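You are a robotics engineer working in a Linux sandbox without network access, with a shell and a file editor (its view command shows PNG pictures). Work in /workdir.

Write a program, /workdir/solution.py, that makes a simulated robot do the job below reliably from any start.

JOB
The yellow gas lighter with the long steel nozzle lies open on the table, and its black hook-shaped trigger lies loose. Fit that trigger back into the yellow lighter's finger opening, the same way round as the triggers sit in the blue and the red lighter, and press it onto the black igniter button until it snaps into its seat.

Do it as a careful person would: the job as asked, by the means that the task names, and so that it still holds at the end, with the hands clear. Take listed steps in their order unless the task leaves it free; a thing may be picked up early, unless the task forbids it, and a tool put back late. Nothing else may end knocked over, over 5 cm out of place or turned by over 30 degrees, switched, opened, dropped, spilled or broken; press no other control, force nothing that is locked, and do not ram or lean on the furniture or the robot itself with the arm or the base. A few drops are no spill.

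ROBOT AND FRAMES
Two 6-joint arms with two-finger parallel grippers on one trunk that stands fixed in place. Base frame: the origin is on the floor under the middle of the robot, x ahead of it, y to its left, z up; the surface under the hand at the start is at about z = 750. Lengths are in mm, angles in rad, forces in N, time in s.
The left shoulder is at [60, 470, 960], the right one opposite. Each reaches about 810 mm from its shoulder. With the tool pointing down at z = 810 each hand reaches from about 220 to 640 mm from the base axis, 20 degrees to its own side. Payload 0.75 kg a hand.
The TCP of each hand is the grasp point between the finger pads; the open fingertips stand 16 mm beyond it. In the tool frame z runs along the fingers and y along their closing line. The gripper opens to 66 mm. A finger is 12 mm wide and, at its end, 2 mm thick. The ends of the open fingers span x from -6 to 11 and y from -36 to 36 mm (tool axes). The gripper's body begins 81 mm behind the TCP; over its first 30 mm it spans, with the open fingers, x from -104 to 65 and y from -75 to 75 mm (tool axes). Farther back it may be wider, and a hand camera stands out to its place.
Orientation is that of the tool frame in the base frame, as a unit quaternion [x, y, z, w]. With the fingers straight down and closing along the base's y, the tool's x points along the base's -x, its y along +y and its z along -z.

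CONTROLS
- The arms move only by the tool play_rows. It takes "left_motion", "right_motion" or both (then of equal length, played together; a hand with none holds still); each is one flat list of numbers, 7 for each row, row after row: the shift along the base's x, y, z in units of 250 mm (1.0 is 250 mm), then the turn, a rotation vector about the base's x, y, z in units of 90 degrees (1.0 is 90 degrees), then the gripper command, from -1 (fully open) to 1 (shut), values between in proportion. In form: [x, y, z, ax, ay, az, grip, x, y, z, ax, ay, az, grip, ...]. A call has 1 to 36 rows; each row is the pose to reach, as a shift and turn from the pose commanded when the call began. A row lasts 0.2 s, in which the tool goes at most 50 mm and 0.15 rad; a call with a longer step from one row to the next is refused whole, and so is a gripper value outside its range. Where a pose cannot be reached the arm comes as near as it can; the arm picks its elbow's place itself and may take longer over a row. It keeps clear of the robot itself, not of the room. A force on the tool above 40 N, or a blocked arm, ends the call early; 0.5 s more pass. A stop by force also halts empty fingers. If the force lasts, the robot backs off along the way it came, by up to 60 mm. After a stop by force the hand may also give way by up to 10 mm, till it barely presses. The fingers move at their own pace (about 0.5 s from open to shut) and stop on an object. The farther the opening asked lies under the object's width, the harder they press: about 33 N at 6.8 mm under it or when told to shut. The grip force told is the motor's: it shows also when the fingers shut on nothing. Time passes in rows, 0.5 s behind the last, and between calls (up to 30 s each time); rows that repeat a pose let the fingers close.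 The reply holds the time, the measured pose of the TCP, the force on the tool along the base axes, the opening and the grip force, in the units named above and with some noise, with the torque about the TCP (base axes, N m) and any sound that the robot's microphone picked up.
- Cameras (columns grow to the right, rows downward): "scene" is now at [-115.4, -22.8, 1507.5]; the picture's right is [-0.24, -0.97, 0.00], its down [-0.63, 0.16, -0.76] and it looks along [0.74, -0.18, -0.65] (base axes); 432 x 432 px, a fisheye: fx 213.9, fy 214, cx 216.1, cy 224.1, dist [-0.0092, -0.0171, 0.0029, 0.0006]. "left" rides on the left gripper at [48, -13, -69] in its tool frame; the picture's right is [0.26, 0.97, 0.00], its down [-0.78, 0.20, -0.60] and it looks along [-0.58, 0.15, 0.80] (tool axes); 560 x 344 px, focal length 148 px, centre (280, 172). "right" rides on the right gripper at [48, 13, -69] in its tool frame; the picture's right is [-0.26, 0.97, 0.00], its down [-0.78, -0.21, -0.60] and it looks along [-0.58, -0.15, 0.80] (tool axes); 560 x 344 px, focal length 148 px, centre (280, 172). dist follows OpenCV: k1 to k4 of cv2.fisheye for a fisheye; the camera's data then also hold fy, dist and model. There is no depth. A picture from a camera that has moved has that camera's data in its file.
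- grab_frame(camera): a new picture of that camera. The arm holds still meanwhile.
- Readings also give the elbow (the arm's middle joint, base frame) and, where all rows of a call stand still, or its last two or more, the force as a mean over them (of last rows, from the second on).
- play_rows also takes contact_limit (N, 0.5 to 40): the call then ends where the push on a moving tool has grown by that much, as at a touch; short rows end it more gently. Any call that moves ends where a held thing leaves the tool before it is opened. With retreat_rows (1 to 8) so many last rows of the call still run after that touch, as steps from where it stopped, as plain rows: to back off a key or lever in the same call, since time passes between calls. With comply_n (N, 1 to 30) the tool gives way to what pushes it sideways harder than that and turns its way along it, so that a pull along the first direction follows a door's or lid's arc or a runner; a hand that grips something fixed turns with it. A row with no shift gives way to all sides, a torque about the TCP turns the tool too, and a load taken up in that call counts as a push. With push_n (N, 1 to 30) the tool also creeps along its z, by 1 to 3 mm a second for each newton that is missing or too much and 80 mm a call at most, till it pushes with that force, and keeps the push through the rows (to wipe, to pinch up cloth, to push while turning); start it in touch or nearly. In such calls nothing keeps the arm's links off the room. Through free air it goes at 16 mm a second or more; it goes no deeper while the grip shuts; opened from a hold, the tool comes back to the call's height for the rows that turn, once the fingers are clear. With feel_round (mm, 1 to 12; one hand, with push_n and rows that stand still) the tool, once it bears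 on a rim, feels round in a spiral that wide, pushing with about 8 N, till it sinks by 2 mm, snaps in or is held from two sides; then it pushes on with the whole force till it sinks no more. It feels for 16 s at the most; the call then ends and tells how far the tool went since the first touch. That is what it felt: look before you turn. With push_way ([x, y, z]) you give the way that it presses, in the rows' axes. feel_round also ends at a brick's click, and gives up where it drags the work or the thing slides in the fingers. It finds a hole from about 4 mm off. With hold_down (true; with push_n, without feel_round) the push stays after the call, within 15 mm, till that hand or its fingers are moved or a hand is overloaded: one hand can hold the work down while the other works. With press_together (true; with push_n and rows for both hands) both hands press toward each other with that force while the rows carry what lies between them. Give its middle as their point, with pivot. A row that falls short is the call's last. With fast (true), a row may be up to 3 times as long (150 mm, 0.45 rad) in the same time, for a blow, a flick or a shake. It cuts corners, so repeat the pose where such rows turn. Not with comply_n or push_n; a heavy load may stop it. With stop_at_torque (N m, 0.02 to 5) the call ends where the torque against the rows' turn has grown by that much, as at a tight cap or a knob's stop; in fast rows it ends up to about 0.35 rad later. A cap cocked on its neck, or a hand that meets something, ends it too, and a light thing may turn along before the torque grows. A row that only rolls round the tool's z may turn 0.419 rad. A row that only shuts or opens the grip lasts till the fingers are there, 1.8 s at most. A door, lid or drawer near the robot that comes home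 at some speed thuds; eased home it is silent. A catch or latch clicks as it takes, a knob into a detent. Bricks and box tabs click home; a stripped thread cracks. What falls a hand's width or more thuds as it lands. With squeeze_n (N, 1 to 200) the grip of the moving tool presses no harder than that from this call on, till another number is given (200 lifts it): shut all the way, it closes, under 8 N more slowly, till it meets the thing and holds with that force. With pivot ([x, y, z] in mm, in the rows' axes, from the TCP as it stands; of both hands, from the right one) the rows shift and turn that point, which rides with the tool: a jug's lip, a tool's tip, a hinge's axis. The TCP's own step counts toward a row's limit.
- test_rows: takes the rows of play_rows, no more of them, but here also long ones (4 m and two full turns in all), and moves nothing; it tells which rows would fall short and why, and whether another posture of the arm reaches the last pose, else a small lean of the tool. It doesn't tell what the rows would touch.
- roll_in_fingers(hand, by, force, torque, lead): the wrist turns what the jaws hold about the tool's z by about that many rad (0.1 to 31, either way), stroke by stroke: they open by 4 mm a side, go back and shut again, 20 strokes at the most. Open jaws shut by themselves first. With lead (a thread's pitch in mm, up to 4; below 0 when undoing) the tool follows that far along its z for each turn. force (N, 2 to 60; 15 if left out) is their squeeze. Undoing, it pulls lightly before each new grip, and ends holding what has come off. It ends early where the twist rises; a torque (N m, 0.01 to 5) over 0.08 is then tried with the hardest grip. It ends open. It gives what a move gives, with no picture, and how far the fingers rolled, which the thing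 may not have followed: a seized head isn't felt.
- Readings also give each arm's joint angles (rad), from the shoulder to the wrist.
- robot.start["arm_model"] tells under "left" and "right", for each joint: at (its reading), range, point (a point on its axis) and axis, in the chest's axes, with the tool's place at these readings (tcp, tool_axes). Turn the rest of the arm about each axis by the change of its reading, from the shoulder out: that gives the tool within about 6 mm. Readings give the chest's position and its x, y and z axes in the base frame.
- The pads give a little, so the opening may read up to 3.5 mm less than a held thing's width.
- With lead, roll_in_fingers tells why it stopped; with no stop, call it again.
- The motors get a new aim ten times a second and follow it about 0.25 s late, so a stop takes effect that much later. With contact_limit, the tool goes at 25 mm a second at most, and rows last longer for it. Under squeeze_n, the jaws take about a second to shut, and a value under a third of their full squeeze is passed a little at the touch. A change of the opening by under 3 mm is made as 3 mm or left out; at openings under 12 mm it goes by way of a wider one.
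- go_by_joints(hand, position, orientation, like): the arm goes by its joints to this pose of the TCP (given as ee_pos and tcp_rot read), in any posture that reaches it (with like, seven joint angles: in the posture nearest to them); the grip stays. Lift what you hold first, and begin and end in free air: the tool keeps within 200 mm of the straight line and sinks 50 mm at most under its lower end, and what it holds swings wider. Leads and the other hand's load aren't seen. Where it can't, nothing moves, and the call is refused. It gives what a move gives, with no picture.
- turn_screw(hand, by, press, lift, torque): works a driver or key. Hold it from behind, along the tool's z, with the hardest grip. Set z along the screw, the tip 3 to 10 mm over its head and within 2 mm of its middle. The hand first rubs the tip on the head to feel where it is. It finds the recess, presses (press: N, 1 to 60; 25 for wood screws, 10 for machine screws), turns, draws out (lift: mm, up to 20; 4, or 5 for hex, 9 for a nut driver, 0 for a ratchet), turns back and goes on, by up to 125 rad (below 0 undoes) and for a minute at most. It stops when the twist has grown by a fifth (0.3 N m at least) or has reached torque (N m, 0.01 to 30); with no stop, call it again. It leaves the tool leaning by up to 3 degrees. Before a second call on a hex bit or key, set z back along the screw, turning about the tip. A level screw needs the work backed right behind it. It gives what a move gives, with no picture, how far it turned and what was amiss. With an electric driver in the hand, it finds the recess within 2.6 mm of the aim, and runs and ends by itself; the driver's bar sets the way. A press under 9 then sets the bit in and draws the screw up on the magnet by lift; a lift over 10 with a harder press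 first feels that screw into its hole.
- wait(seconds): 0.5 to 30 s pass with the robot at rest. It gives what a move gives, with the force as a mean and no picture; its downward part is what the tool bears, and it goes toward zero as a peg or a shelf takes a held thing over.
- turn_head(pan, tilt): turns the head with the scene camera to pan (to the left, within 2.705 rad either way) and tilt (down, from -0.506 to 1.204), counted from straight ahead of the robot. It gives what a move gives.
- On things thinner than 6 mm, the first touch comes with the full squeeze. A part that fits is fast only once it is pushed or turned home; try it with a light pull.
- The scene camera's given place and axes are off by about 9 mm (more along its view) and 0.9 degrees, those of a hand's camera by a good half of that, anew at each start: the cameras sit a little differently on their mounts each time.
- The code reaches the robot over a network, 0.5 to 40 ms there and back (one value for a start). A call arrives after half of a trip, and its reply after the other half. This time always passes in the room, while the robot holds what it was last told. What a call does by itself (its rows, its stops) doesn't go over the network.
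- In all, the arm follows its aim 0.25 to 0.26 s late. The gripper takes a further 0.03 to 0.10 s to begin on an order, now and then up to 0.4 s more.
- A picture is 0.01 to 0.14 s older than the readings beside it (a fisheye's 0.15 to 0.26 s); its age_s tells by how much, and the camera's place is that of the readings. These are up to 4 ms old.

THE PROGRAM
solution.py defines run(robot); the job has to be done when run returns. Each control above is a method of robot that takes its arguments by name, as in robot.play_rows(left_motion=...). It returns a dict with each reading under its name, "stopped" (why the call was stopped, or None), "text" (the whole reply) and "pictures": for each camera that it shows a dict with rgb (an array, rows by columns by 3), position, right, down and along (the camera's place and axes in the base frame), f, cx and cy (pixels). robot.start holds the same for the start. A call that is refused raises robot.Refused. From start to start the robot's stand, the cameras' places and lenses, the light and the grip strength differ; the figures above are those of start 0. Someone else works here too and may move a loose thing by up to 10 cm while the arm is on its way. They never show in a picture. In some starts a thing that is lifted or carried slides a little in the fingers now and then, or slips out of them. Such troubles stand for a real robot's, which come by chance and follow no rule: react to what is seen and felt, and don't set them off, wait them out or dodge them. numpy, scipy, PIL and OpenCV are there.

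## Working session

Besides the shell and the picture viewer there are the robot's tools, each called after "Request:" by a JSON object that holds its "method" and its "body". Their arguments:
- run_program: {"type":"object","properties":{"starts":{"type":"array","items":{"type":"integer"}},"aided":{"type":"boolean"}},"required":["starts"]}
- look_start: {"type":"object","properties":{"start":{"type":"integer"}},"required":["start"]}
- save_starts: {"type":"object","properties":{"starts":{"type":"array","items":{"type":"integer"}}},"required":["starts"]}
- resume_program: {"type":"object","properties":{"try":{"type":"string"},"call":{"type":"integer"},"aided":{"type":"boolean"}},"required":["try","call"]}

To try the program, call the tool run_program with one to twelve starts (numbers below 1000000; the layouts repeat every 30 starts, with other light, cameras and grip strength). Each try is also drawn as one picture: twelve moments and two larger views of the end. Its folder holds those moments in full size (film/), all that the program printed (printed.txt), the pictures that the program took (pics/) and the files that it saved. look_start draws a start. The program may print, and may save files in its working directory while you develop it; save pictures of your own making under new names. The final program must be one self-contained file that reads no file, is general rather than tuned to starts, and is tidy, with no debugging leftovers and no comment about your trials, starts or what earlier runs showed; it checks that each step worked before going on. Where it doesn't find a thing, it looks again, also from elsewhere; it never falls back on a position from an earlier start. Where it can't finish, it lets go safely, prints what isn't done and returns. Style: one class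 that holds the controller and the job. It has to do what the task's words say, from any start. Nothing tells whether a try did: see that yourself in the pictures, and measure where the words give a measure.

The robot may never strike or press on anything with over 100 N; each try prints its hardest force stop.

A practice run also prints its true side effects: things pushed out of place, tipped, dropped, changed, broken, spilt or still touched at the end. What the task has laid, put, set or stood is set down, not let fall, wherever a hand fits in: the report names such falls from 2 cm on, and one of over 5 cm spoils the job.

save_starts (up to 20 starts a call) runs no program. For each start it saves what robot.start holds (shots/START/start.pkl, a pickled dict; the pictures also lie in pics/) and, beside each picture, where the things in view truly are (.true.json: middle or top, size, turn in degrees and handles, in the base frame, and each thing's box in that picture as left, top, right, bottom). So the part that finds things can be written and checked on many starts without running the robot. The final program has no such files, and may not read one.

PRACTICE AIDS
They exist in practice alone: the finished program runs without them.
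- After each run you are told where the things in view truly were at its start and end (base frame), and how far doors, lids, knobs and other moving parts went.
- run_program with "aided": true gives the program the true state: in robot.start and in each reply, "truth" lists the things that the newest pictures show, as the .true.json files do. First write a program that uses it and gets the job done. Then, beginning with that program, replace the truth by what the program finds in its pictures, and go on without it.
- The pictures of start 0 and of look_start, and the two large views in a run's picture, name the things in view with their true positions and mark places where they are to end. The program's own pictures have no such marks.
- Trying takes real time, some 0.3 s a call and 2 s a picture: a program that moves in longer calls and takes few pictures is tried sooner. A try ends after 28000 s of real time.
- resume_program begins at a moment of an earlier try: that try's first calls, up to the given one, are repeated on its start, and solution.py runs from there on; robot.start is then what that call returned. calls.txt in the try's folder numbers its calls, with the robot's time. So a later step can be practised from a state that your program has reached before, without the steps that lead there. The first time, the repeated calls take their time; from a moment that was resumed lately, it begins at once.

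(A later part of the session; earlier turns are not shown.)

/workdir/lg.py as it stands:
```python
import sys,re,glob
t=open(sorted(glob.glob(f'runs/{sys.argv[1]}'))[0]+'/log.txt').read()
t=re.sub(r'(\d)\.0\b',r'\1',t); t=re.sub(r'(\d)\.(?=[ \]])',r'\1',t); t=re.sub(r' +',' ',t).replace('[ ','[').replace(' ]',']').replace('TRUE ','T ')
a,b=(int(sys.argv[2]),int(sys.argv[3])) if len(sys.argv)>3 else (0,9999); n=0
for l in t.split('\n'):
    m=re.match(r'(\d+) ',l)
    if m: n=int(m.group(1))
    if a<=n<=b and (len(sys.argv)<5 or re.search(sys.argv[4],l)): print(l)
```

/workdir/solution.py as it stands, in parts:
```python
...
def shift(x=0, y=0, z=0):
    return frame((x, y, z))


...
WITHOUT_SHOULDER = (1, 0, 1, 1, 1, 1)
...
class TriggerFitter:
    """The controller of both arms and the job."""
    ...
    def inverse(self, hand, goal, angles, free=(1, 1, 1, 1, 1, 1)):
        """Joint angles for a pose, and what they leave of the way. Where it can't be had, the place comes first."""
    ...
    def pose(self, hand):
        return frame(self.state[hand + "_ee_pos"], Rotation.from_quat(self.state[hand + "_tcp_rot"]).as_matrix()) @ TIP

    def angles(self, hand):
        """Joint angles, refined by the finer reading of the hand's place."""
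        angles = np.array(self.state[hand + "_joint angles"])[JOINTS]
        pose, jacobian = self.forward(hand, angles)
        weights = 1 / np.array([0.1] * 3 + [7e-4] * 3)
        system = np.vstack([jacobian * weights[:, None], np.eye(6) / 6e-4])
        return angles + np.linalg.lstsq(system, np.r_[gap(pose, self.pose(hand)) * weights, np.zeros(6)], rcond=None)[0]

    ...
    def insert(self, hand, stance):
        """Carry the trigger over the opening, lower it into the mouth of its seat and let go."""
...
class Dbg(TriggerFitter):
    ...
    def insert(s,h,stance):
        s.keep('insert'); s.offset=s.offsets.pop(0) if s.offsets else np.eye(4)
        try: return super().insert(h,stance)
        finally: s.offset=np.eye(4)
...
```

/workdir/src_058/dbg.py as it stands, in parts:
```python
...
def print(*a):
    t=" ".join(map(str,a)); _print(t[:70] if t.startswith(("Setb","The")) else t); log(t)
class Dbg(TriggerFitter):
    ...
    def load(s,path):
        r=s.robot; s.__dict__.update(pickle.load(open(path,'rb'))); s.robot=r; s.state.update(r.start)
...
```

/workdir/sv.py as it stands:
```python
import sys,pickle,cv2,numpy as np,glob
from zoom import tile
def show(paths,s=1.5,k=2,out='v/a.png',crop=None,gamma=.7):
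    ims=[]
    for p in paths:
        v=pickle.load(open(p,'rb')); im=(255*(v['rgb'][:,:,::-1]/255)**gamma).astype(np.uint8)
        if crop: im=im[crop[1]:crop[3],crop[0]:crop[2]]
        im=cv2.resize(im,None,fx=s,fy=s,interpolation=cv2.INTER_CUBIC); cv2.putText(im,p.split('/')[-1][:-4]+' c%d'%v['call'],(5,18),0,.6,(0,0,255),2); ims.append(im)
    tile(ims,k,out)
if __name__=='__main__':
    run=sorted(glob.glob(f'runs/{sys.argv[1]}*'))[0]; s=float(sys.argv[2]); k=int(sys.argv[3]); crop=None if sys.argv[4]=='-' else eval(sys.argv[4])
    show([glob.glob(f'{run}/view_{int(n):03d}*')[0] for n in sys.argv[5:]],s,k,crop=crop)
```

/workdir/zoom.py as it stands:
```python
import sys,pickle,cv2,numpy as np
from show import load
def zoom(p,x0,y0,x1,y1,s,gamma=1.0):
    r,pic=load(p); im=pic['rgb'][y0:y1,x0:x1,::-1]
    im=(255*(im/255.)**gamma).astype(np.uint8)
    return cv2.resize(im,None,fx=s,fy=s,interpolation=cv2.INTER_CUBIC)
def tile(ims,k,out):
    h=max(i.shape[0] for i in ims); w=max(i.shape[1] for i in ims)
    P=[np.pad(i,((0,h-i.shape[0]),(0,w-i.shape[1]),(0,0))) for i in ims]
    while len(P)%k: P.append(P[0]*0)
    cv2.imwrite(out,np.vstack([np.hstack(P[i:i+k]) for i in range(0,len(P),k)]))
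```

```bash
cd /workdir; python3 lg.py 059_start104 30 150 | cut -c1-220
```

```text
30 v13 trigger [435.4 11.3 758.4 -4.9 2.2 18.9] moved 0.3 hand [-1.1 0.3 -2.3 -0.3 0.2 -0.3] T rel [54 -92 -3] yaw 11 tilt 0 [750, 758] L [381, 105] 0
32 v14 trigger [435.5 11.3 758.6 -5.1 2.5 19] moved 0.2 hand [-1 2.4 -2.4 0.5 -0.3 0] T rel [54 -92 -3] yaw 11 tilt 0 [750, 758] L [381, 105] 0
34 v15 trigger [435.4 10.8 758.6 -5.2 2.4 19] moved 0.6 hand [0.5 -0.6 0.9 -0.2 0 0.2] T rel [54 -92 -3] yaw 11 tilt 0 [750, 758] L [381, 105] 0
34 land [-1.2 -0.3 -2.3] [-1.7 1.7 -2.5] [0.7 -0.3 0.9] [-0.2 -0 0.2]
36 v16 held [0.4 -0.2 0.5 1.2 -0.4 0.6] w 11.8 seat [84.7 -94.3 -8.3 -3.2 1.1 16.7]
37 creep [0 0 12] got [1.6 -1.7 16.7]
39 v17 held [0.5 -0.2 0.3 0.9 -0.4 0.6] w 11.8 seat [85.3 -96.1 9.2 -1.4 1.7 16.6]
KEPT insert after call 39
41 v18 held [0.4 -0 0.1 0.7 -0.5 1.2] w 11.8 seat [0.3 -5.6 35 -1.9 0.6 -1.2]
41 v18 lighter [381.7 104.9 754.1 -3.4 1.4 7.6] moved 2.4 T rel [-33 -3 36] yaw -8 tilt 1 [789, 797] L [381, 105] 0
43 v19 held [0.5 -0.1 0.2 -1.1 -0.5 0.7] w 11.8 seat [-0.4 1.8 17.6 5.7 1.6 -1.3]
43 v19 lighter [381.5 104.7 752.9 -3.4 1.2 7.6] moved 1.3 T rel [-31 3 21] yaw -8 tilt 6 [771, 784] L [381, 105] 0
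45 v20 held [0.7 -0.7 0.9 -6.7 0 -0] w 11.8 seat [-0 0.4 7.4 7.4 0.9 0.1]
45 v20 lighter [382.6 106.1 753 -3.4 1.5 7.7] moved 1.8 T rel [-32 0 9] yaw -8 tilt 2 [762, 771] L [381, 105] 0
47 v21 held [0.8 -0.9 0.9 -7.1 -0.4 1.4] w 11.8 seat [-1.6 1.4 6.3 7.7 1.6 -1.3]
47 v21 lighter [383.2 106.4 753 -3.2 1.5 7.8] moved 0.6 T rel [-33 2 8] yaw -8 tilt 2 [761, 770] L [381, 105] 0
49 v22 held [0.8 -0.9 0.7 -6 -0.3 1.3] w 11.8 seat [-1 -1.1 7.6 6.6 0.8 -0.1]
49 v22 lighter [382.6 106.5 753.3 -3.3 1.4 7.6] moved 0.7 T rel [-31 0 10] yaw -6 tilt 2 [762, 771] L [381, 105] 0
51 v23 held [0.8 -1.1 0.7 -6.1 -0.9 2.4] w 11.8 seat [0.2 -0.2 8.5 7 1.6 -1.4]
51 v23 lighter [382.4 106.3 753 -3.2 1.4 7.6] moved 0.4 T rel [-31 1 11] yaw -7 tilt 2 [763, 773] L [381, 105] 0
51 land [-1.2 -0.7 -0.7] [-2.1 1.5 -1.6] [-0.4 -1.1 -0.5] [0.5 0.4 1] [0.8 0.6 -1.4]
52 creep [-0.3 -0.4 -7] got [1.3 -2.8 -6]
KEPT release after call 52
52 release at [1.7 -2.6 3 5.2 0.2 -1.2]
54 creep [0 0 14] got [-0.2 4.2 12.1]
55 v24 released T rel [-30 -1 3] yaw -5 tilt 12 [753, 768] L [381, 105] 0
60 v25 lighter [376.5 102.6 752.2 -5.3 1.2 7.4] moved 6.9 T rel [-30 -1 3] yaw -5 tilt 12 [753, 768] L [381, 105] 0
60 v25 laid [1.5 -2.7 1 -1 1.1 1.4]
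Setback: the trigger doesn't lie on its seat
KEPT withdraw after call 60
63 v26 found yellow lighter [376.1 101.6 752.8 -5.5 1.1 7.3] T rel [-30 -1 3] yaw -5 tilt 12 [753, 768] L [381, 105] 0
63 choose left side 1 lean 0 [0]
66 v27 lighter [376.9 103.5 752.1 -6.1 1.3 7.5] moved 2.2 T rel [-30 -1 3] yaw -5 tilt 12 [753, 768] L [381, 105] 0
66 v27 laid [1.7 -2.7 1 -1 -2 2.5]
66 choose left side -1 lean 0 [0, 0, 2]
70 v28 lighter [381.1 104.6 753.7 -3.6 1.1 7.6] moved 4.5 T rel [-30 -1 3] yaw -5 tilt 12 [753, 768] L [381, 105] 0
70 v28 laid [1.5 -2.6 1.7 -10.1 3.2 2]
KEPT repick after call 70
72 v29 lighter [381.3 104.7 753.7 -3.4 1.1 7.7] moved 0.2 T rel [-30 -1 3] yaw -5 tilt 12 [753, 768] L [381, 105] 0
74 v30 lighter [380.1 104.1 752.9 -3.4 1.1 7.6] moved 1.5 T rel [-30 -1 3] yaw -5 tilt 12 [753, 768] L [381, 105] 0
76 v31 lighter [379.2 104.8 752.1 -3.3 0.9 7.5] moved 1.6 T rel [-30 -1 3] yaw -5 tilt 12 [753, 768] L [381, 105] 0
78 v32 lighter [380 106 752.1 -3.5 1.2 7.8] moved 1.5 T rel [-30 -1 3] yaw -5 tilt 12 [753, 768] L [381, 105] 0
80 v33 lighter [380.7 106 752.2 -3.4 1 7.7] moved 0.6 T rel [-30 -1 3] yaw -5 tilt 12 [753, 768] L [381, 105] 0
80 land [-1.3 -3.1 0.1] [-1.6 0.1 -1.1] [1.8 1.6 -0.1]
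81 v34 lighter [380.7 106 752.2 -3.4 1 7.7] moved 0 T rel [-30 -1 3] yaw -5 tilt 12 [753, 768] L [381, 105] 0
83 v35 lighter [380.9 106.4 752.4 -3.7 1.2 7.8] moved 0.6 T rel [-30 -1 2] yaw -5 tilt 15 [751, 768] L [381, 105] 0
85 v36 lighter [381.1 106.6 752.1 -3.7 1.2 7.9] moved 0.4 T rel [-30 -1 3] yaw -4 tilt 13 [752, 768] L [381, 105] 0
87 v37 lighter [381.2 106.8 752.5 -3.2 1.2 7.9] moved 0.4 T rel [-30 0 3] yaw -5 tilt 13 [752, 768] L [381, 105] 0
87 land [0.2 -1.4 1] [-1.3 -0.4 1.2] [0.6 0.4 -0.4] [-0.4 0.2 0.2]
89 v38 held [0.2 1.1 -1.7 12.3 0.7 0.4] w 12 seat [1.9 -2.8 3.2 -13 -0.5 1.6]
90 creep [0 0 12] got [0.1 0.2 12.5]
92 v39 held [0.2 1.1 -1.7 13 0.6 0.6] w 12 seat [3 -4.4 23.6 -11.5 1.1 1.6]
KEPT insert after call 92
Setback: the trigger has tipped in the fingers
KEPT withdraw after call 92
 call 93 HEARD None STOPPED stopped in row 28 (left hand): the force on the tool passed its limit at 40 N (the readings are from after the stop); the commanded pose is now the measured one
Setback: the left arm was stopped in row 28 (left hand): the force on the tool passed its limit at 40 N (the readings are from after the stop); the commanded pose is now the measured one
KEPT release after call 93
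93 release at [82.9 -102 27.5 -5.5 -1.4 16.1]
95 creep [0 0 14] got [2.7 -2.9 28.4]
96 v40 released T rel [60 -89 -3] yaw 25 tilt 0 [750, 758] L [381, 105] 0
 call 97 HEARD None STOPPED stopped in row 3 (left hand): the force on the tool passed its limit at 40 N (the readings are from after the stop); the commanded pose is now the measured one
Setback: the left arm was stopped in row 3 (left hand): the force on the tool passed its limit at 40 N (the readings are from after the stop); the commanded pose is now the measured one
KEPT withdraw after call 97
104 v43 found yellow lighter [369.9 91 753 -3.5 1 6] T rel [60 -89 -3] yaw 25 tilt 0 [750, 758] L [381, 105] 0
104 choose left side 1 lean 0 [0]
107 v44 lighter [373.5 101.6 746.2 -3.8 3.2 6.9] moved 12.3 T rel [60 -89 -3] yaw 25 tilt 0 [750, 758] L [381, 105] 0
107 v44 laid None
109 v46 found trigger [463.2 5.7 750 1 3.4 19.1] T rel [60 -89 -3] yaw 25 tilt 0 [750, 758] L [381, 105] 0
109 choose left side -1 lean -20 [0, 0]
113 v47 lighter [385.8 109.1 752.9 -4.5 1.7 8] moved 15.1 T rel [60 -89 -3] yaw 25 tilt 0 [750, 758] L [381, 105] 0
113 v47 laid None
KEPT table after call 113
118 v48 trigger [439.3 9.2 759.9 -3.3 3.8 32.6] moved 26.1 hand [16.8 -20.9 51.5 4.2 -1.4 -13.2] T rel [60 -89 -3] yaw 25 tilt 0 [750, 758] L [381, 105] 0
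120 v49 trigger [441.3 14.9 760.6 -1.5 3.6 33.2] moved 6.1 hand [-5.5 -4.9 38.3 -1.7 0.7 -0.1] T rel [60 -89 -3] yaw 25 tilt 0 [750, 758] L [381, 105] 0
122 v50 trigger [442 15.3 759.8 -3.7 2.2 33] moved 1.1 hand [-0.6 3.5 18 7.1 -1.9 -4.1] T rel [60 -89 -3] yaw 25 tilt 0 [750, 758] L [381, 105] 0
124 v51 trigger [443.6 17.3 760.1 -3.9 3.3 33.3] moved 2.6 hand [-4.1 -0.5 3.6 2.6 -0.4 -0.9] T rel [60 -89 -3] yaw 25 tilt 0 [750, 758] L [381, 105] 0
126 v52 trigger [443.8 16.5 760.3 -5.2 3 33.5] moved 0.9 hand [-0.8 -1.3 7.7 3.8 1.1 -0.7] T rel [60 -89 -3] yaw 25 tilt 0 [750, 758] L [381, 105] 0
126 land [-3.2 -2.7 -2.7] [0.2 -1.2 1.6] [2.5 2.9 -1.1]
127 touch 1 [3.3 1.7 -10.2] [437.1 21.7 758.3] F [5 0.1 11.6]
128 v53 trigger [445.6 18.4 760.6 -2.9 2.9 33.7] moved 2.7 hand [1.3 -1.4 -1.8 -2.4 -0 0.4] T rel [60 -89 -3] yaw 25 tilt 0 [750, 758] L [381, 105] 0
128 stretch 1.023
129 v54 trigger [445.6 18.4 760.2 -2.7 2.9 33.6] moved 0.4 hand [1.3 -1.4 -1.5 -2.6 0 0.4] T rel [60 -89 -3] yaw 25 tilt 0 [750, 758] L [381, 105] 0
131 v55 trigger [444.8 18.2 760 -2.6 2.8 33.5] moved 0.9 hand [0.2 0.6 -0.4 -0.9 -0.5 0.2] T rel [60 -89 -3] yaw 25 tilt 0 [750, 758] L [381, 105] 0
131 land [-0.2 0.5 -0.6] [-0.5 -0.9 0.2]
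133 v56 held [0.6 1.1 -0.8 -1.2 0.3 0.3] w 11.5 seat [86.3 -92 -8 1.9 -0.7 31]
134 creep [0 0 12] got [0.8 -0.1 13.7]
136 v57 held [0.5 1.1 -1.2 -0.9 1.1 0.4] w 11.5 seat [87 -94.6 13.1 4.3 0.4 30.7]
KEPT insert after call 136
138 v58 held [0.5 1.2 -1.4 -0.7 1.1 0.7] w 11.5 seat [2.6 -7 36.7 -0.9 -0.7 -0.5]
138 v58 lighter [387.6 109.2 755.8 -2.8 1.8 8.4] moved 3.4 T rel [-31 -3 36] yaw -7 tilt 3 [788, 798] L [381, 105] 0
140 v59 held [0.4 1 -1.5 -1.8 1.2 1] w 11.5 seat [-4.2 2.1 17.1 6.9 -0.4 -10.8]
140 v59 lighter [386.4 107.3 754.7 -3.2 1.6 8.2] moved 2.4 T rel [-34 6 20] yaw -16 tilt 6 [771, 783] L [381, 105] 0
142 v60 held [0.4 1.2 -2 0.2 1.1 0.8] w 11.5 seat [1.9 -1.6 8 0.2 -0.4 -0.6]
142 v60 lighter [387.8 109.9 753.3 -3.9 1.9 8.3] moved 3.3 T rel [-32 -2 9] yaw -7 tilt 2 [762, 771] L [381, 105] 0
144 v61 held [0.5 1.2 -2.1 -0 1.1 1] w 11.5 seat [-1.8 -0.8 7.6 0.2 0.5 -0.4]
144 v61 lighter [389.2 110.9 754.3 -2.8 1.9 8.6] moved 1.8 T rel [-35 1 8] yaw -7 tilt 4 [759, 770] L [381, 105] 0
144 land [0.5 -3.9 1.4] [-3.1 -1.1 -1.3] [-1.1 1.5 -0.8]
Setback: row 1 steps farther than a row can; nothing moved
KEPT withdraw after call 144
148 touch 1 [4.7 -2 -9.4] [437.3 21.3 758.2] F [8 -6.3 11.7]
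KEPT release after call 148
148 release at [85.1 -96.3 -5.4 -1 -4.2 27.5]
150 creep [0 0 14] got [0.7 -1 17.6]
```

```bash
cd /workdir; cat > pl.py <<'E'
import pickle,sys,numpy as np,glob
np.set_printoptions(precision=3,suppress=True,linewidth=170)
L=pickle.load(open(glob.glob(f'runs/{sys.argv[1]}')[0]+'/plays.pkl','rb'))
a,b=int(sys.argv[2]),int(sys.argv[3])
for p in L:
    if a<=p['call']<=b: print(p['call'],p['hand'],len(p['path']),'q0',p['q0'],'goal',p['path'][-1],'err',p['q1']-p['path'][-1],'F',p['F'])
E
python3 pl.py 059_start104 86 146; sed -n '92,98p;144,147p' runs/059_start104/calls.txt | cut -c1-400; python3 -c "
import pickle
s=pickle.load(open('shots/0/start.pkl','rb')); print(s['arm_model']['left']['range'])"
```

```text
86 left 6 q0 [0.874 0.606 1.669 0.073 0.839 2.323] goal [0.871 0.606 1.673 0.076 0.831 2.323] err [-0.004 -0.001  0.004  0.003 -0.007 -0.002] F [ 5.4 -8.1  0.3]
90 left 5 q0 [0.864 0.606 1.676 0.086 0.825 2.313] goal [0.863 0.606 1.624 0.082 0.924 2.316] err [ 0.001 -0.001  0.001 -0.003 -0.     0.009] F [-9.  10.3 -1.9]
91 left 1 q0 [0.864 0.604 1.624 0.079 0.924 2.325] goal [0.864 0.592 1.623 0.078 0.937 2.327] err [ 0.    -0.002 -0.006 -0.004  0.008  0.   ] F [-2.3  2.7 -9.1]
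95 left 5 q0 [0.885 1.182 0.463 0.006 1.597 2.649] goal [0.885 1.182 0.416 0.006 1.646 2.65 ] err [-0.    -0.017 -0.015 -0.001  0.009 -0.001] F [-18.7  22.9  -0.5]
101 left 26 q0 [0.885 1.136 0.3   0.006 1.714 2.649] goal [0.898 0.691 1.027 0.001 1.425 1.182] err [ 0.     0.03   0.009  0.002 -0.005  0.001] F [ 19.2 -23.1  -0.6]
102 left 5 q0 [0.899 0.721 1.036 0.003 1.42  1.184] goal [0.903 0.637 1.1   0.001 1.406 0.902] err [ 0.002  0.    -0.007  0.002  0.005 -0.001] F [ 18.2 -21.8   1.5]
103 left 1 q0 [0.904 0.637 1.093 0.002 1.41  0.901] goal [0.903 0.637 1.1   0.001 1.406 0.902] err [ 0.     0.     0.011  0.003 -0.009 -0.   ] F [ 13.7 -18.4   2.3]
105 left 23 q0 [0.903 0.637 1.11  0.003 1.397 0.902] goal [ 0.931  0.523  1.53   0.056  1.05  -0.658] err [-0.014  0.011 -0.039  0.038  0.064 -0.022] F [ 13.2 -17.6  -3.6]
106 left 3 q0 [ 0.918  0.534  1.491  0.093  1.113 -0.681] goal [ 0.931  0.554  1.547  0.057  1.001 -0.662] err [-0.002  0.     0.001 -0.001  0.008 -0.001] F [ 3.5 -3.   6.2]
110 left 26 q0 [ 0.929  0.555  1.549  0.056  1.009 -0.663] goal [0.773 0.43  1.765 0.411 0.839 1.12 ] err [ 0.018  0.018 -0.054 -0.071  0.06   0.072] F [ 13.2 -13.9  -4.7]
111 left 10 q0 [0.792 0.447 1.711 0.34  0.899 1.192] goal [0.734 0.374 1.869 0.551 0.754 1.817] err [ 0.006 -0.004 -0.001 -0.026 -0.002  0.034] F [ 13.8 -11.4  -5.1]
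112 left 4 q0 [0.74  0.37  1.868 0.525 0.752 1.852] goal [0.734 0.436 1.887 0.6   0.688 1.752] err [ 0.002  0.005  0.003 -0.001 -0.006 -0.006] F [ 2.5 -3.2  7. ]
114 left 1 q0 [0.735 0.441 1.89  0.599 0.682 1.747] goal [0.736 0.426 1.887 0.586 0.697 1.762] err [-0.001  0.003 -0.009  0.002  0.012  0.003] F [-0.8 -0.1 -9.3]
115 left 25 q0 [0.734 0.428 1.878 0.588 0.709 1.765] goal [0.771 0.832 1.007 0.265 1.072 2.445] err [ 0.002  0.013  0.01  -0.016 -0.011 -0.   ] F [-19.3  19.1   1. ]
116 left 2 q0 [0.773 0.845 1.018 0.249 1.061 2.445] goal [0.771 0.865 1.032 0.274 1.018 2.428] err [ 0.002 -0.002 -0.001 -0.002 -0.001  0.007] F [ 3.  -4.2  5.5]
119 left 10 q0 [0.773 0.863 1.033 0.272 1.012 2.431] goal [0.816 0.742 1.345 0.289 0.717 2.643] err [ 0.005 -0.003 -0.012 -0.013  0.009  0.024] F [ 16.4 -17.   -6.1]
121 left 4 q0 [0.82  0.74  1.334 0.276 0.727 2.667] goal [0.833 0.81  1.234 0.172 0.845 2.684] err [-0.006 -0.007  0.023  0.006 -0.009 -0.022] F [-14.6  17.6   3.4]
123 left 6 q0 [0.827 0.803 1.257 0.178 0.836 2.663] goal [0.812 0.803 1.325 0.279 0.709 2.635] err [ 0.006  0.002  0.005 -0.008 -0.01   0.008] F [ 6.6 -7.9 -1. ]
125 left 6 q0 [0.818 0.804 1.33  0.271 0.698 2.643] goal [0.803 0.804 1.325 0.307 0.713 2.617] err [-0.002 -0.    -0.008  0.005  0.008 -0.003] F [ 7.4 -8.   0.6]
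130 left 6 q0 [0.805 0.792 1.403 0.33  0.571 2.595] goal [0.812 0.792 1.385 0.288 0.609 2.634] err [ 0.003 -0.     0.003 -0.011 -0.002  0.008] F [ 7.2 -8.5  0.6]
134 left 5 q0 [0.815 0.791 1.392 0.279 0.602 2.642] goal [0.81  0.791 1.33  0.26  0.714 2.663] err [-0.001 -0.002 -0.004 -0.001  0.005  0.005] F [-12.1  12.1  -0.3]
135 left 1 q0 [0.809 0.789 1.327 0.258 0.719 2.667] goal [0.809 0.775 1.327 0.256 0.732 2.672] err [ 0.     0.004 -0.009 -0.001  0.008  0.004] F [ 3.8 -4.7 -7.6]
137 left 23 q0 [0.809 0.779 1.318 0.255 0.74  2.676] goal [0.713 0.479 1.909 0.657 0.607 1.678] err [-0.007 -0.015 -0.019  0.022  0.03  -0.015] F [ 11.7 -10.3  -6.7]
139 left 6 q0 [0.706 0.464 1.891 0.679 0.638 1.663] goal [0.739 0.524 1.777 0.441 0.765 1.745] err [-0.006  0.006  0.006  0.006  0.006 -0.007] F [-12.1  10.7   3.2]
141 left 6 q0 [0.733 0.531 1.782 0.447 0.772 1.738] goal [0.723 0.531 1.867 0.625 0.624 1.724] err [ 0.003  0.001 -0.003 -0.009 -0.01   0.004] F [ 7.6 -6.8 -0.2]
143 left 6 q0 [0.726 0.532 1.864 0.616 0.614 1.728] goal [0.71  0.532 1.877 0.66  0.616 1.679] err [-0.     0.     0.006  0.012 -0.    -0.007] F [ 7.8 -5.3  0.9]
145 left 2 q0 [0.71  0.532 1.883 0.672 0.616 1.672] goal [0.71  0.505 1.881 0.647 0.64  1.703] err [ 0.    -0.007 -0.003 -0.013  0.004  0.014] F [ -1.4   1.2 -10.2]
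146 left 21 q0 [0.711 0.498 1.878 0.634 0.644 1.717] goal [0.806 0.748 1.365 0.282 0.693 2.665] err [ 0.004  0.02  -0.007 -0.024 -0.002  0.018] F [-13.6  16.6   2.8]
92 120.4 s grab_frame
93 127.0 s play_rows
94 128.3 s play_rows
95 130.1 s play_rows
96 130.1 s grab_frame
97 131.2 s play_rows
98 132.7 s play_rows
144 205.5 s grab_frame
145 207.0 s play_rows
146 212.2 s play_rows
147 213.4 s play_rows
[[-3.05433, 3.05433], [-1.81514, 1.22173], [0.0, 0.0], [0.03491, 3.10669], [-3.05433, 3.05433], [-1.8326, 2.19911], [-3.05433, 3.05433]]
```

```bash
cd /workdir; rm -f v/a.png; python3 sv.py 059_start101 1.3 2 - 5 21 22 23
```

```text
(no output)
```

View /workdir/v/a.png

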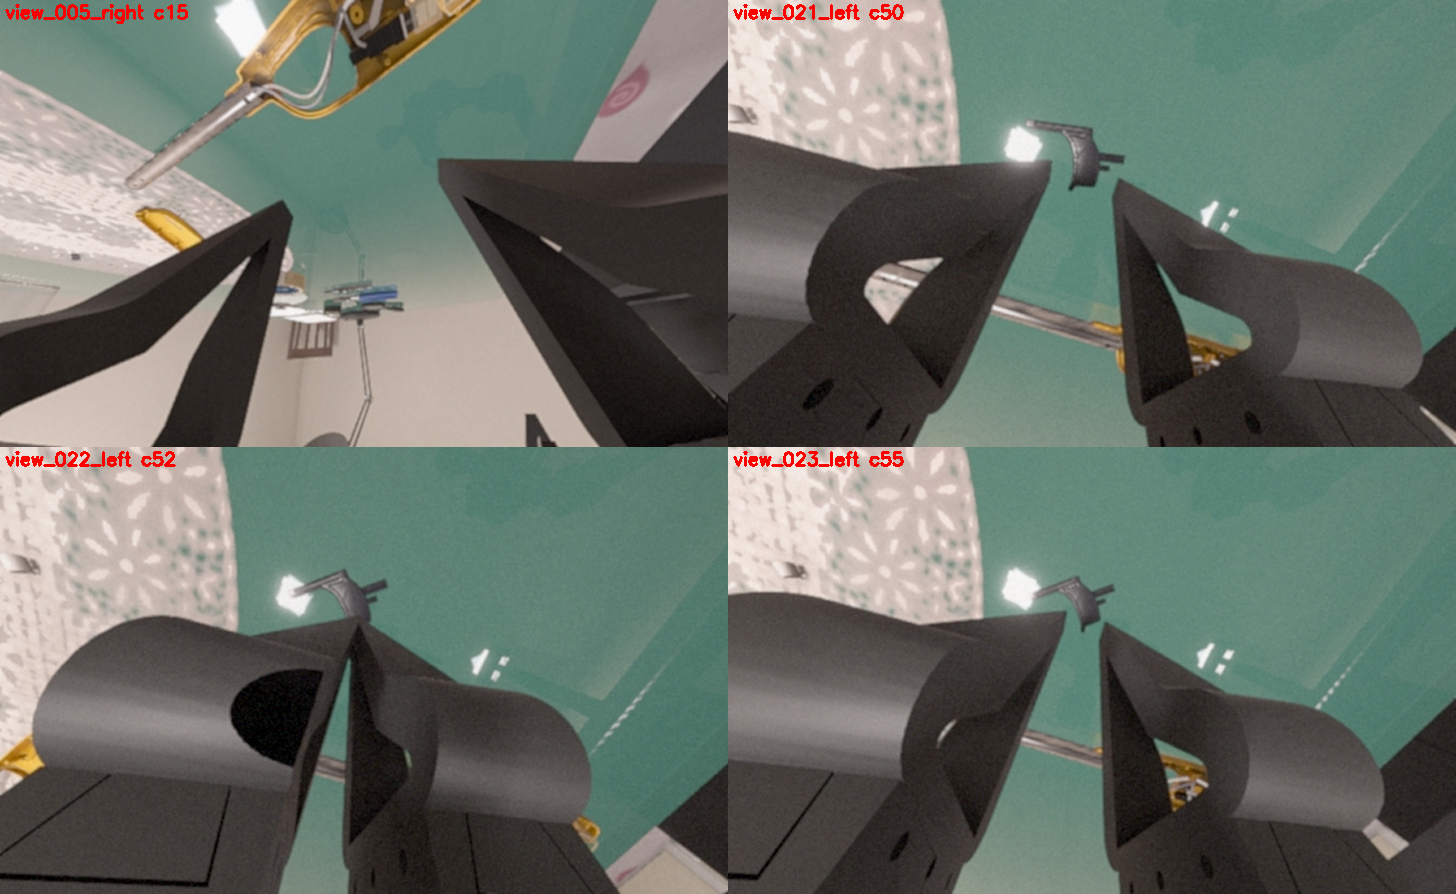

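```bash
cd /workdir; python3 lg.py 059_start105 36 75 | cut -c1-200; python3 pl.py 059_start105 44 68; cat > t30.py <<'E'
import pickle,sys,numpy as np,glob
sys.path.insert(0,'.')
import solution as S
from solution import *
np.set_printoptions(precision=3,suppress=True)
f=glob.glob('runs/059_start104/state_withdraw_144.pkl')[0]
c=TriggerFitter.__new__(TriggerFitter); c.__dict__.update(pickle.load(open(f,'rb')))
h='left'; q=c.angles(h); print(q,c.lead[h])
for off in [(0,0,-5),(1.5,.5,-5),(3,0,0),(0,3,0),(0,0,12)]:
    l,m=c.inverse(h,shift(*off)@c.pose(h),q,WITHOUT_SHOULDER); print(off,l-q,m)
E
python3 t30.py
```

```text
36 v16 held [0.4 -0.7 0.6 0.9 0.5 1.7] w 11.8 seat [0.9 1.2 10.7 -0.6 -0.7 -0.3]
36 v16 lighter [386.7 45.7 746.5 -2.4 1 -1.2] moved 0.4 T rel [-30 2 13] yaw -6 tilt 2 [766, 774] L [381, 55] 0
38 v17 held [0.4 -0.7 0.6 0.8 0.8 1.7] w 11.8 seat [0 1.3 9.3 0.1 -1 -0.3]
38 v17 lighter [386.8 45.9 746.5 -2.1 0.9 -1.1] moved 0.1 T rel [-31 2 11] yaw -6 tilt 2 [764, 773] L [381, 55] 0
40 v18 held [0.4 -0.7 0.6 0.7 0.5 1.5] w 11.8 seat [1.8 -1.9 7 -0.3 -0.5 0.3]
40 v18 lighter [386.9 46 746.7 -1.6 1 -1.1] moved 0.3 T rel [-30 -1 9] yaw -5 tilt 2 [762, 771] L [381, 55] 0
42 v19 held [0.4 -0.6 0.6 1.1 0.4 1.8] w 11.8 seat [-1 -0.6 5.2 -1.1 -0.5 -0.3]
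42 v19 lighter [386.7 45.9 746.7 -1.9 1 -1.1] moved 0.2 T rel [-32 0 7] yaw -6 tilt 2 [760, 769] L [381, 55] 0
44 v20 held [0.4 -0.7 0.6 0.7 0.7 1.8] w 11.8 seat [-0 0.8 10.3 -0.6 -0.8 -0]
44 v20 lighter [386.6 45.9 746.8 -2.2 0.9 -1.1] moved 0.2 T rel [-31 2 12] yaw -5 tilt 2 [765, 774] L [381, 55] 0
46 v21 held [0.4 -0.7 0.7 0.8 0.6 1.7] w 11.8 seat [1.8 0.1 8.9 -0.3 -0.8 0.2]
46 v21 lighter [386.9 45.8 746.8 -2 0.9 -1] moved 0.3 T rel [-30 1 11] yaw -5 tilt 2 [764, 773] L [381, 55] 0
48 v22 held [0.4 -0.7 0.6 0.8 0.9 1.9] w 11.8 seat [0.1 -0 10.3 -0.7 -0.8 -0.5]
48 v22 lighter [386.5 45.8 746.6 -2 0.9 -1.2] moved 0.4 T rel [-31 1 13] yaw -6 tilt 2 [765, 774] L [381, 55] 0
50 v23 held [0.5 -0.6 0.6 0.8 0.7 1.9] w 11.8 seat [-0.9 -1.8 4.5 -0.8 -0.8 0.3]
50 v23 lighter [386.1 45.9 746.9 -1.8 0.9 -1] moved 0.5 T rel [-31 -1 7] yaw -5 tilt 2 [759, 768] L [380, 55] 0
50 land [1.5 1.3 2.9] [0.2 1.6 1.3] [1.4 -1.7 -1.2] [-0.8 -0.3 -2.7] [0.3 1.2 2.3] [1.5 0.3 0.9] [0.6 0.4 2.4] [-0.8 -1.5 -3.8] [-0.1 -0.2 0.2]
Setback: the right hand doesn't come to rest where it should
KEPT withdraw after call 50
54 touch 1 [2.4 2.4 -6.2] [429.9 -32.2 751.8] F [12.2 10.6 10.6]
KEPT release after call 54
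54 release at [93.3 -78.9 -5.8 0.1 -2.1 18.3]
56 creep [0 0 14] got [-0.2 -1.2 13.4]
57 v24 released T rel [55 -90 -3] yaw 13 tilt 0 [750, 758] L [380, 55] 0
60 v25 found yellow lighter [375.2 51.7 755.3 -4.1 0.5 -7.2] T rel [55 -90 -3] yaw 13 tilt 0 [750, 758] L [380, 55] 0
60 choose left side 1 lean 0 [0]
67 v26 lighter [383.9 45.9 750.5 -2.7 -3 -3.3] moved 13.2 T rel [55 -90 -3] yaw 13 tilt 0 [750, 758] L [380, 55] 0
67 v26 laid None
72 v29 found trigger [436.1 -44.8 755.6 -0.9 -2.5 10.9] T rel [55 -90 -3] yaw 13 tilt 0 [750, 758] L [380, 55] 0
72 choose right side -1 lean 15 [0, 0]
45 right 6 q0 [ 1.045  0.961  0.969  0.088  0.998 -0.341] goal [ 1.045  0.961  0.974  0.086  0.994 -0.341] err [-0.003  0.    -0.     0.003 -0.003 -0.008] F [ 6.9 13.2  1.1]
47 right 6 q0 [ 1.042  0.961  0.974  0.089  0.991 -0.349] goal [ 1.043  0.961  0.975  0.088  0.992 -0.344] err [ 0.     0.    -0.008  0.001  0.011  0.007] F [2.4 5.  4.1]
49 right 6 q0 [ 1.043  0.961  0.967  0.089  1.004 -0.337] goal [ 1.044  0.961  0.973  0.087  0.997 -0.343] err [ 0.001 -0.001  0.018  0.001 -0.016 -0.007] F [ 8.8 14.3  0.8]
51 right 2 q0 [ 1.045  0.96   0.99   0.089  0.981 -0.349] goal [ 1.045  0.927  0.986  0.086  1.017 -0.346] err [-0.     0.009 -0.023 -0.     0.017  0.007] F [-3.8 -5.6 -8.3]
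52 right 13 q0 [ 1.045  0.937  0.963  0.086  1.033 -0.339] goal [ 0.788  0.856  1.132  0.261  1.02  -0.981] err [-0.005 -0.008  0.003  0.02   0.006 -0.013] F [10.6 12.7 -6.4]
53 right 5 q0 [ 0.783  0.848  1.135  0.282  1.027 -0.994] goal [ 0.802  0.905  1.1    0.217  1.02  -0.973] err [ 0.001 -0.     0.011  0.005 -0.011 -0.004] F [-18.5 -18.5   2.7]
56 right 5 q0 [ 0.805  0.904  1.139  0.227  0.95  -0.985] goal [ 0.803  0.904  1.084  0.219  1.037 -0.972] err [ 0.     0.002 -0.004 -0.006  0.008  0.006] F [-13.6 -12.7  -1.3]
58 right 6 q0 [ 0.803  0.906  1.08   0.213  1.045 -0.966] goal [ 0.803  0.825  1.044  0.2    1.161 -0.937] err [-0.001  0.011 -0.026 -0.001  0.011 -0.002] F [-1.  -0.6 -7.5]
61 right 1 q0 [ 0.803  0.836  1.016  0.199  1.176 -0.939] goal [ 0.803  0.826  1.006  0.198  1.195 -0.935] err [ 0.    -0.001  0.008 -0.002 -0.013  0.006] F [ 1.7  0.6 -7.6]
62 right 26 q0 [ 0.803  0.825  1.014  0.196  1.182 -0.93 ] goal [0.671 0.091 1.938 0.064 1.073 0.116] err [ 0.015 -0.02  -0.026 -0.029  0.037  0.02 ] F [11.4 10.  -0.4]
63 right 12 q0 [0.686 0.071 1.912 0.035 1.11  0.136] goal [ 0.54  -0.22   2.164  0.     1.198  0.539] err [ 0.01  -0.003 -0.005 -0.009  0.001  0.016] F [11.2  7.6  2.2]
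64 left 26 q0 [ 0.526 -0.251  2.165  0.011  1.207  0.52 ] goal [ 0.908  0.404  1.643  0.048  1.05  -0.528] err [ 0.006  0.038 -0.006 -0.002  0.004  0.01 ] F [-7.9 12.5  1.2]
65 left 7 q0 [ 0.914  0.442  1.637  0.046  1.054 -0.518] goal [ 0.961  0.599  1.395  0.058  1.098 -0.856] err [-0.009  0.007 -0.008  0.014  0.005 -0.012] F [-11.6  16.4   0. ]
66 left 2 q0 [ 0.953  0.606  1.387  0.072  1.103 -0.869] goal [ 0.961  0.625  1.412  0.059  1.055 -0.859] err [ 0.001 -0.006  0.005 -0.002 -0.003  0.002] F [ 2.2 -1.2  5.1]
[0.71  0.532 1.883 0.672 0.616 1.672] [-0.003  0.008  0.006  0.003 -0.003 -0.004]
(0, 0, -5) [ 0.01   0.     0.025  0.021 -0.055 -0.017] [ 0.014 -0.012 -0.021  0.004  0.029 -0.014]
(1.5, 0.5, -5) [ 0.008  0.     0.025  0.021 -0.059 -0.019] [ 0.016 -0.014 -0.024  0.004  0.033 -0.016]
(3, 0, 0) [-0.001  0.    -0.    -0.001 -0.012  0.   ] [ 0.005 -0.005 -0.008  0.002  0.012 -0.006]
(0, 3, 0) [-0.008  0.     0.     0.     0.013 -0.008] [-0.004  0.003  0.005 -0.001 -0.008  0.004]
(0, 0, 12) [-0.016  0.    -0.057 -0.044  0.116  0.041] [-0.024  0.02   0.031 -0.011 -0.056  0.027]
```

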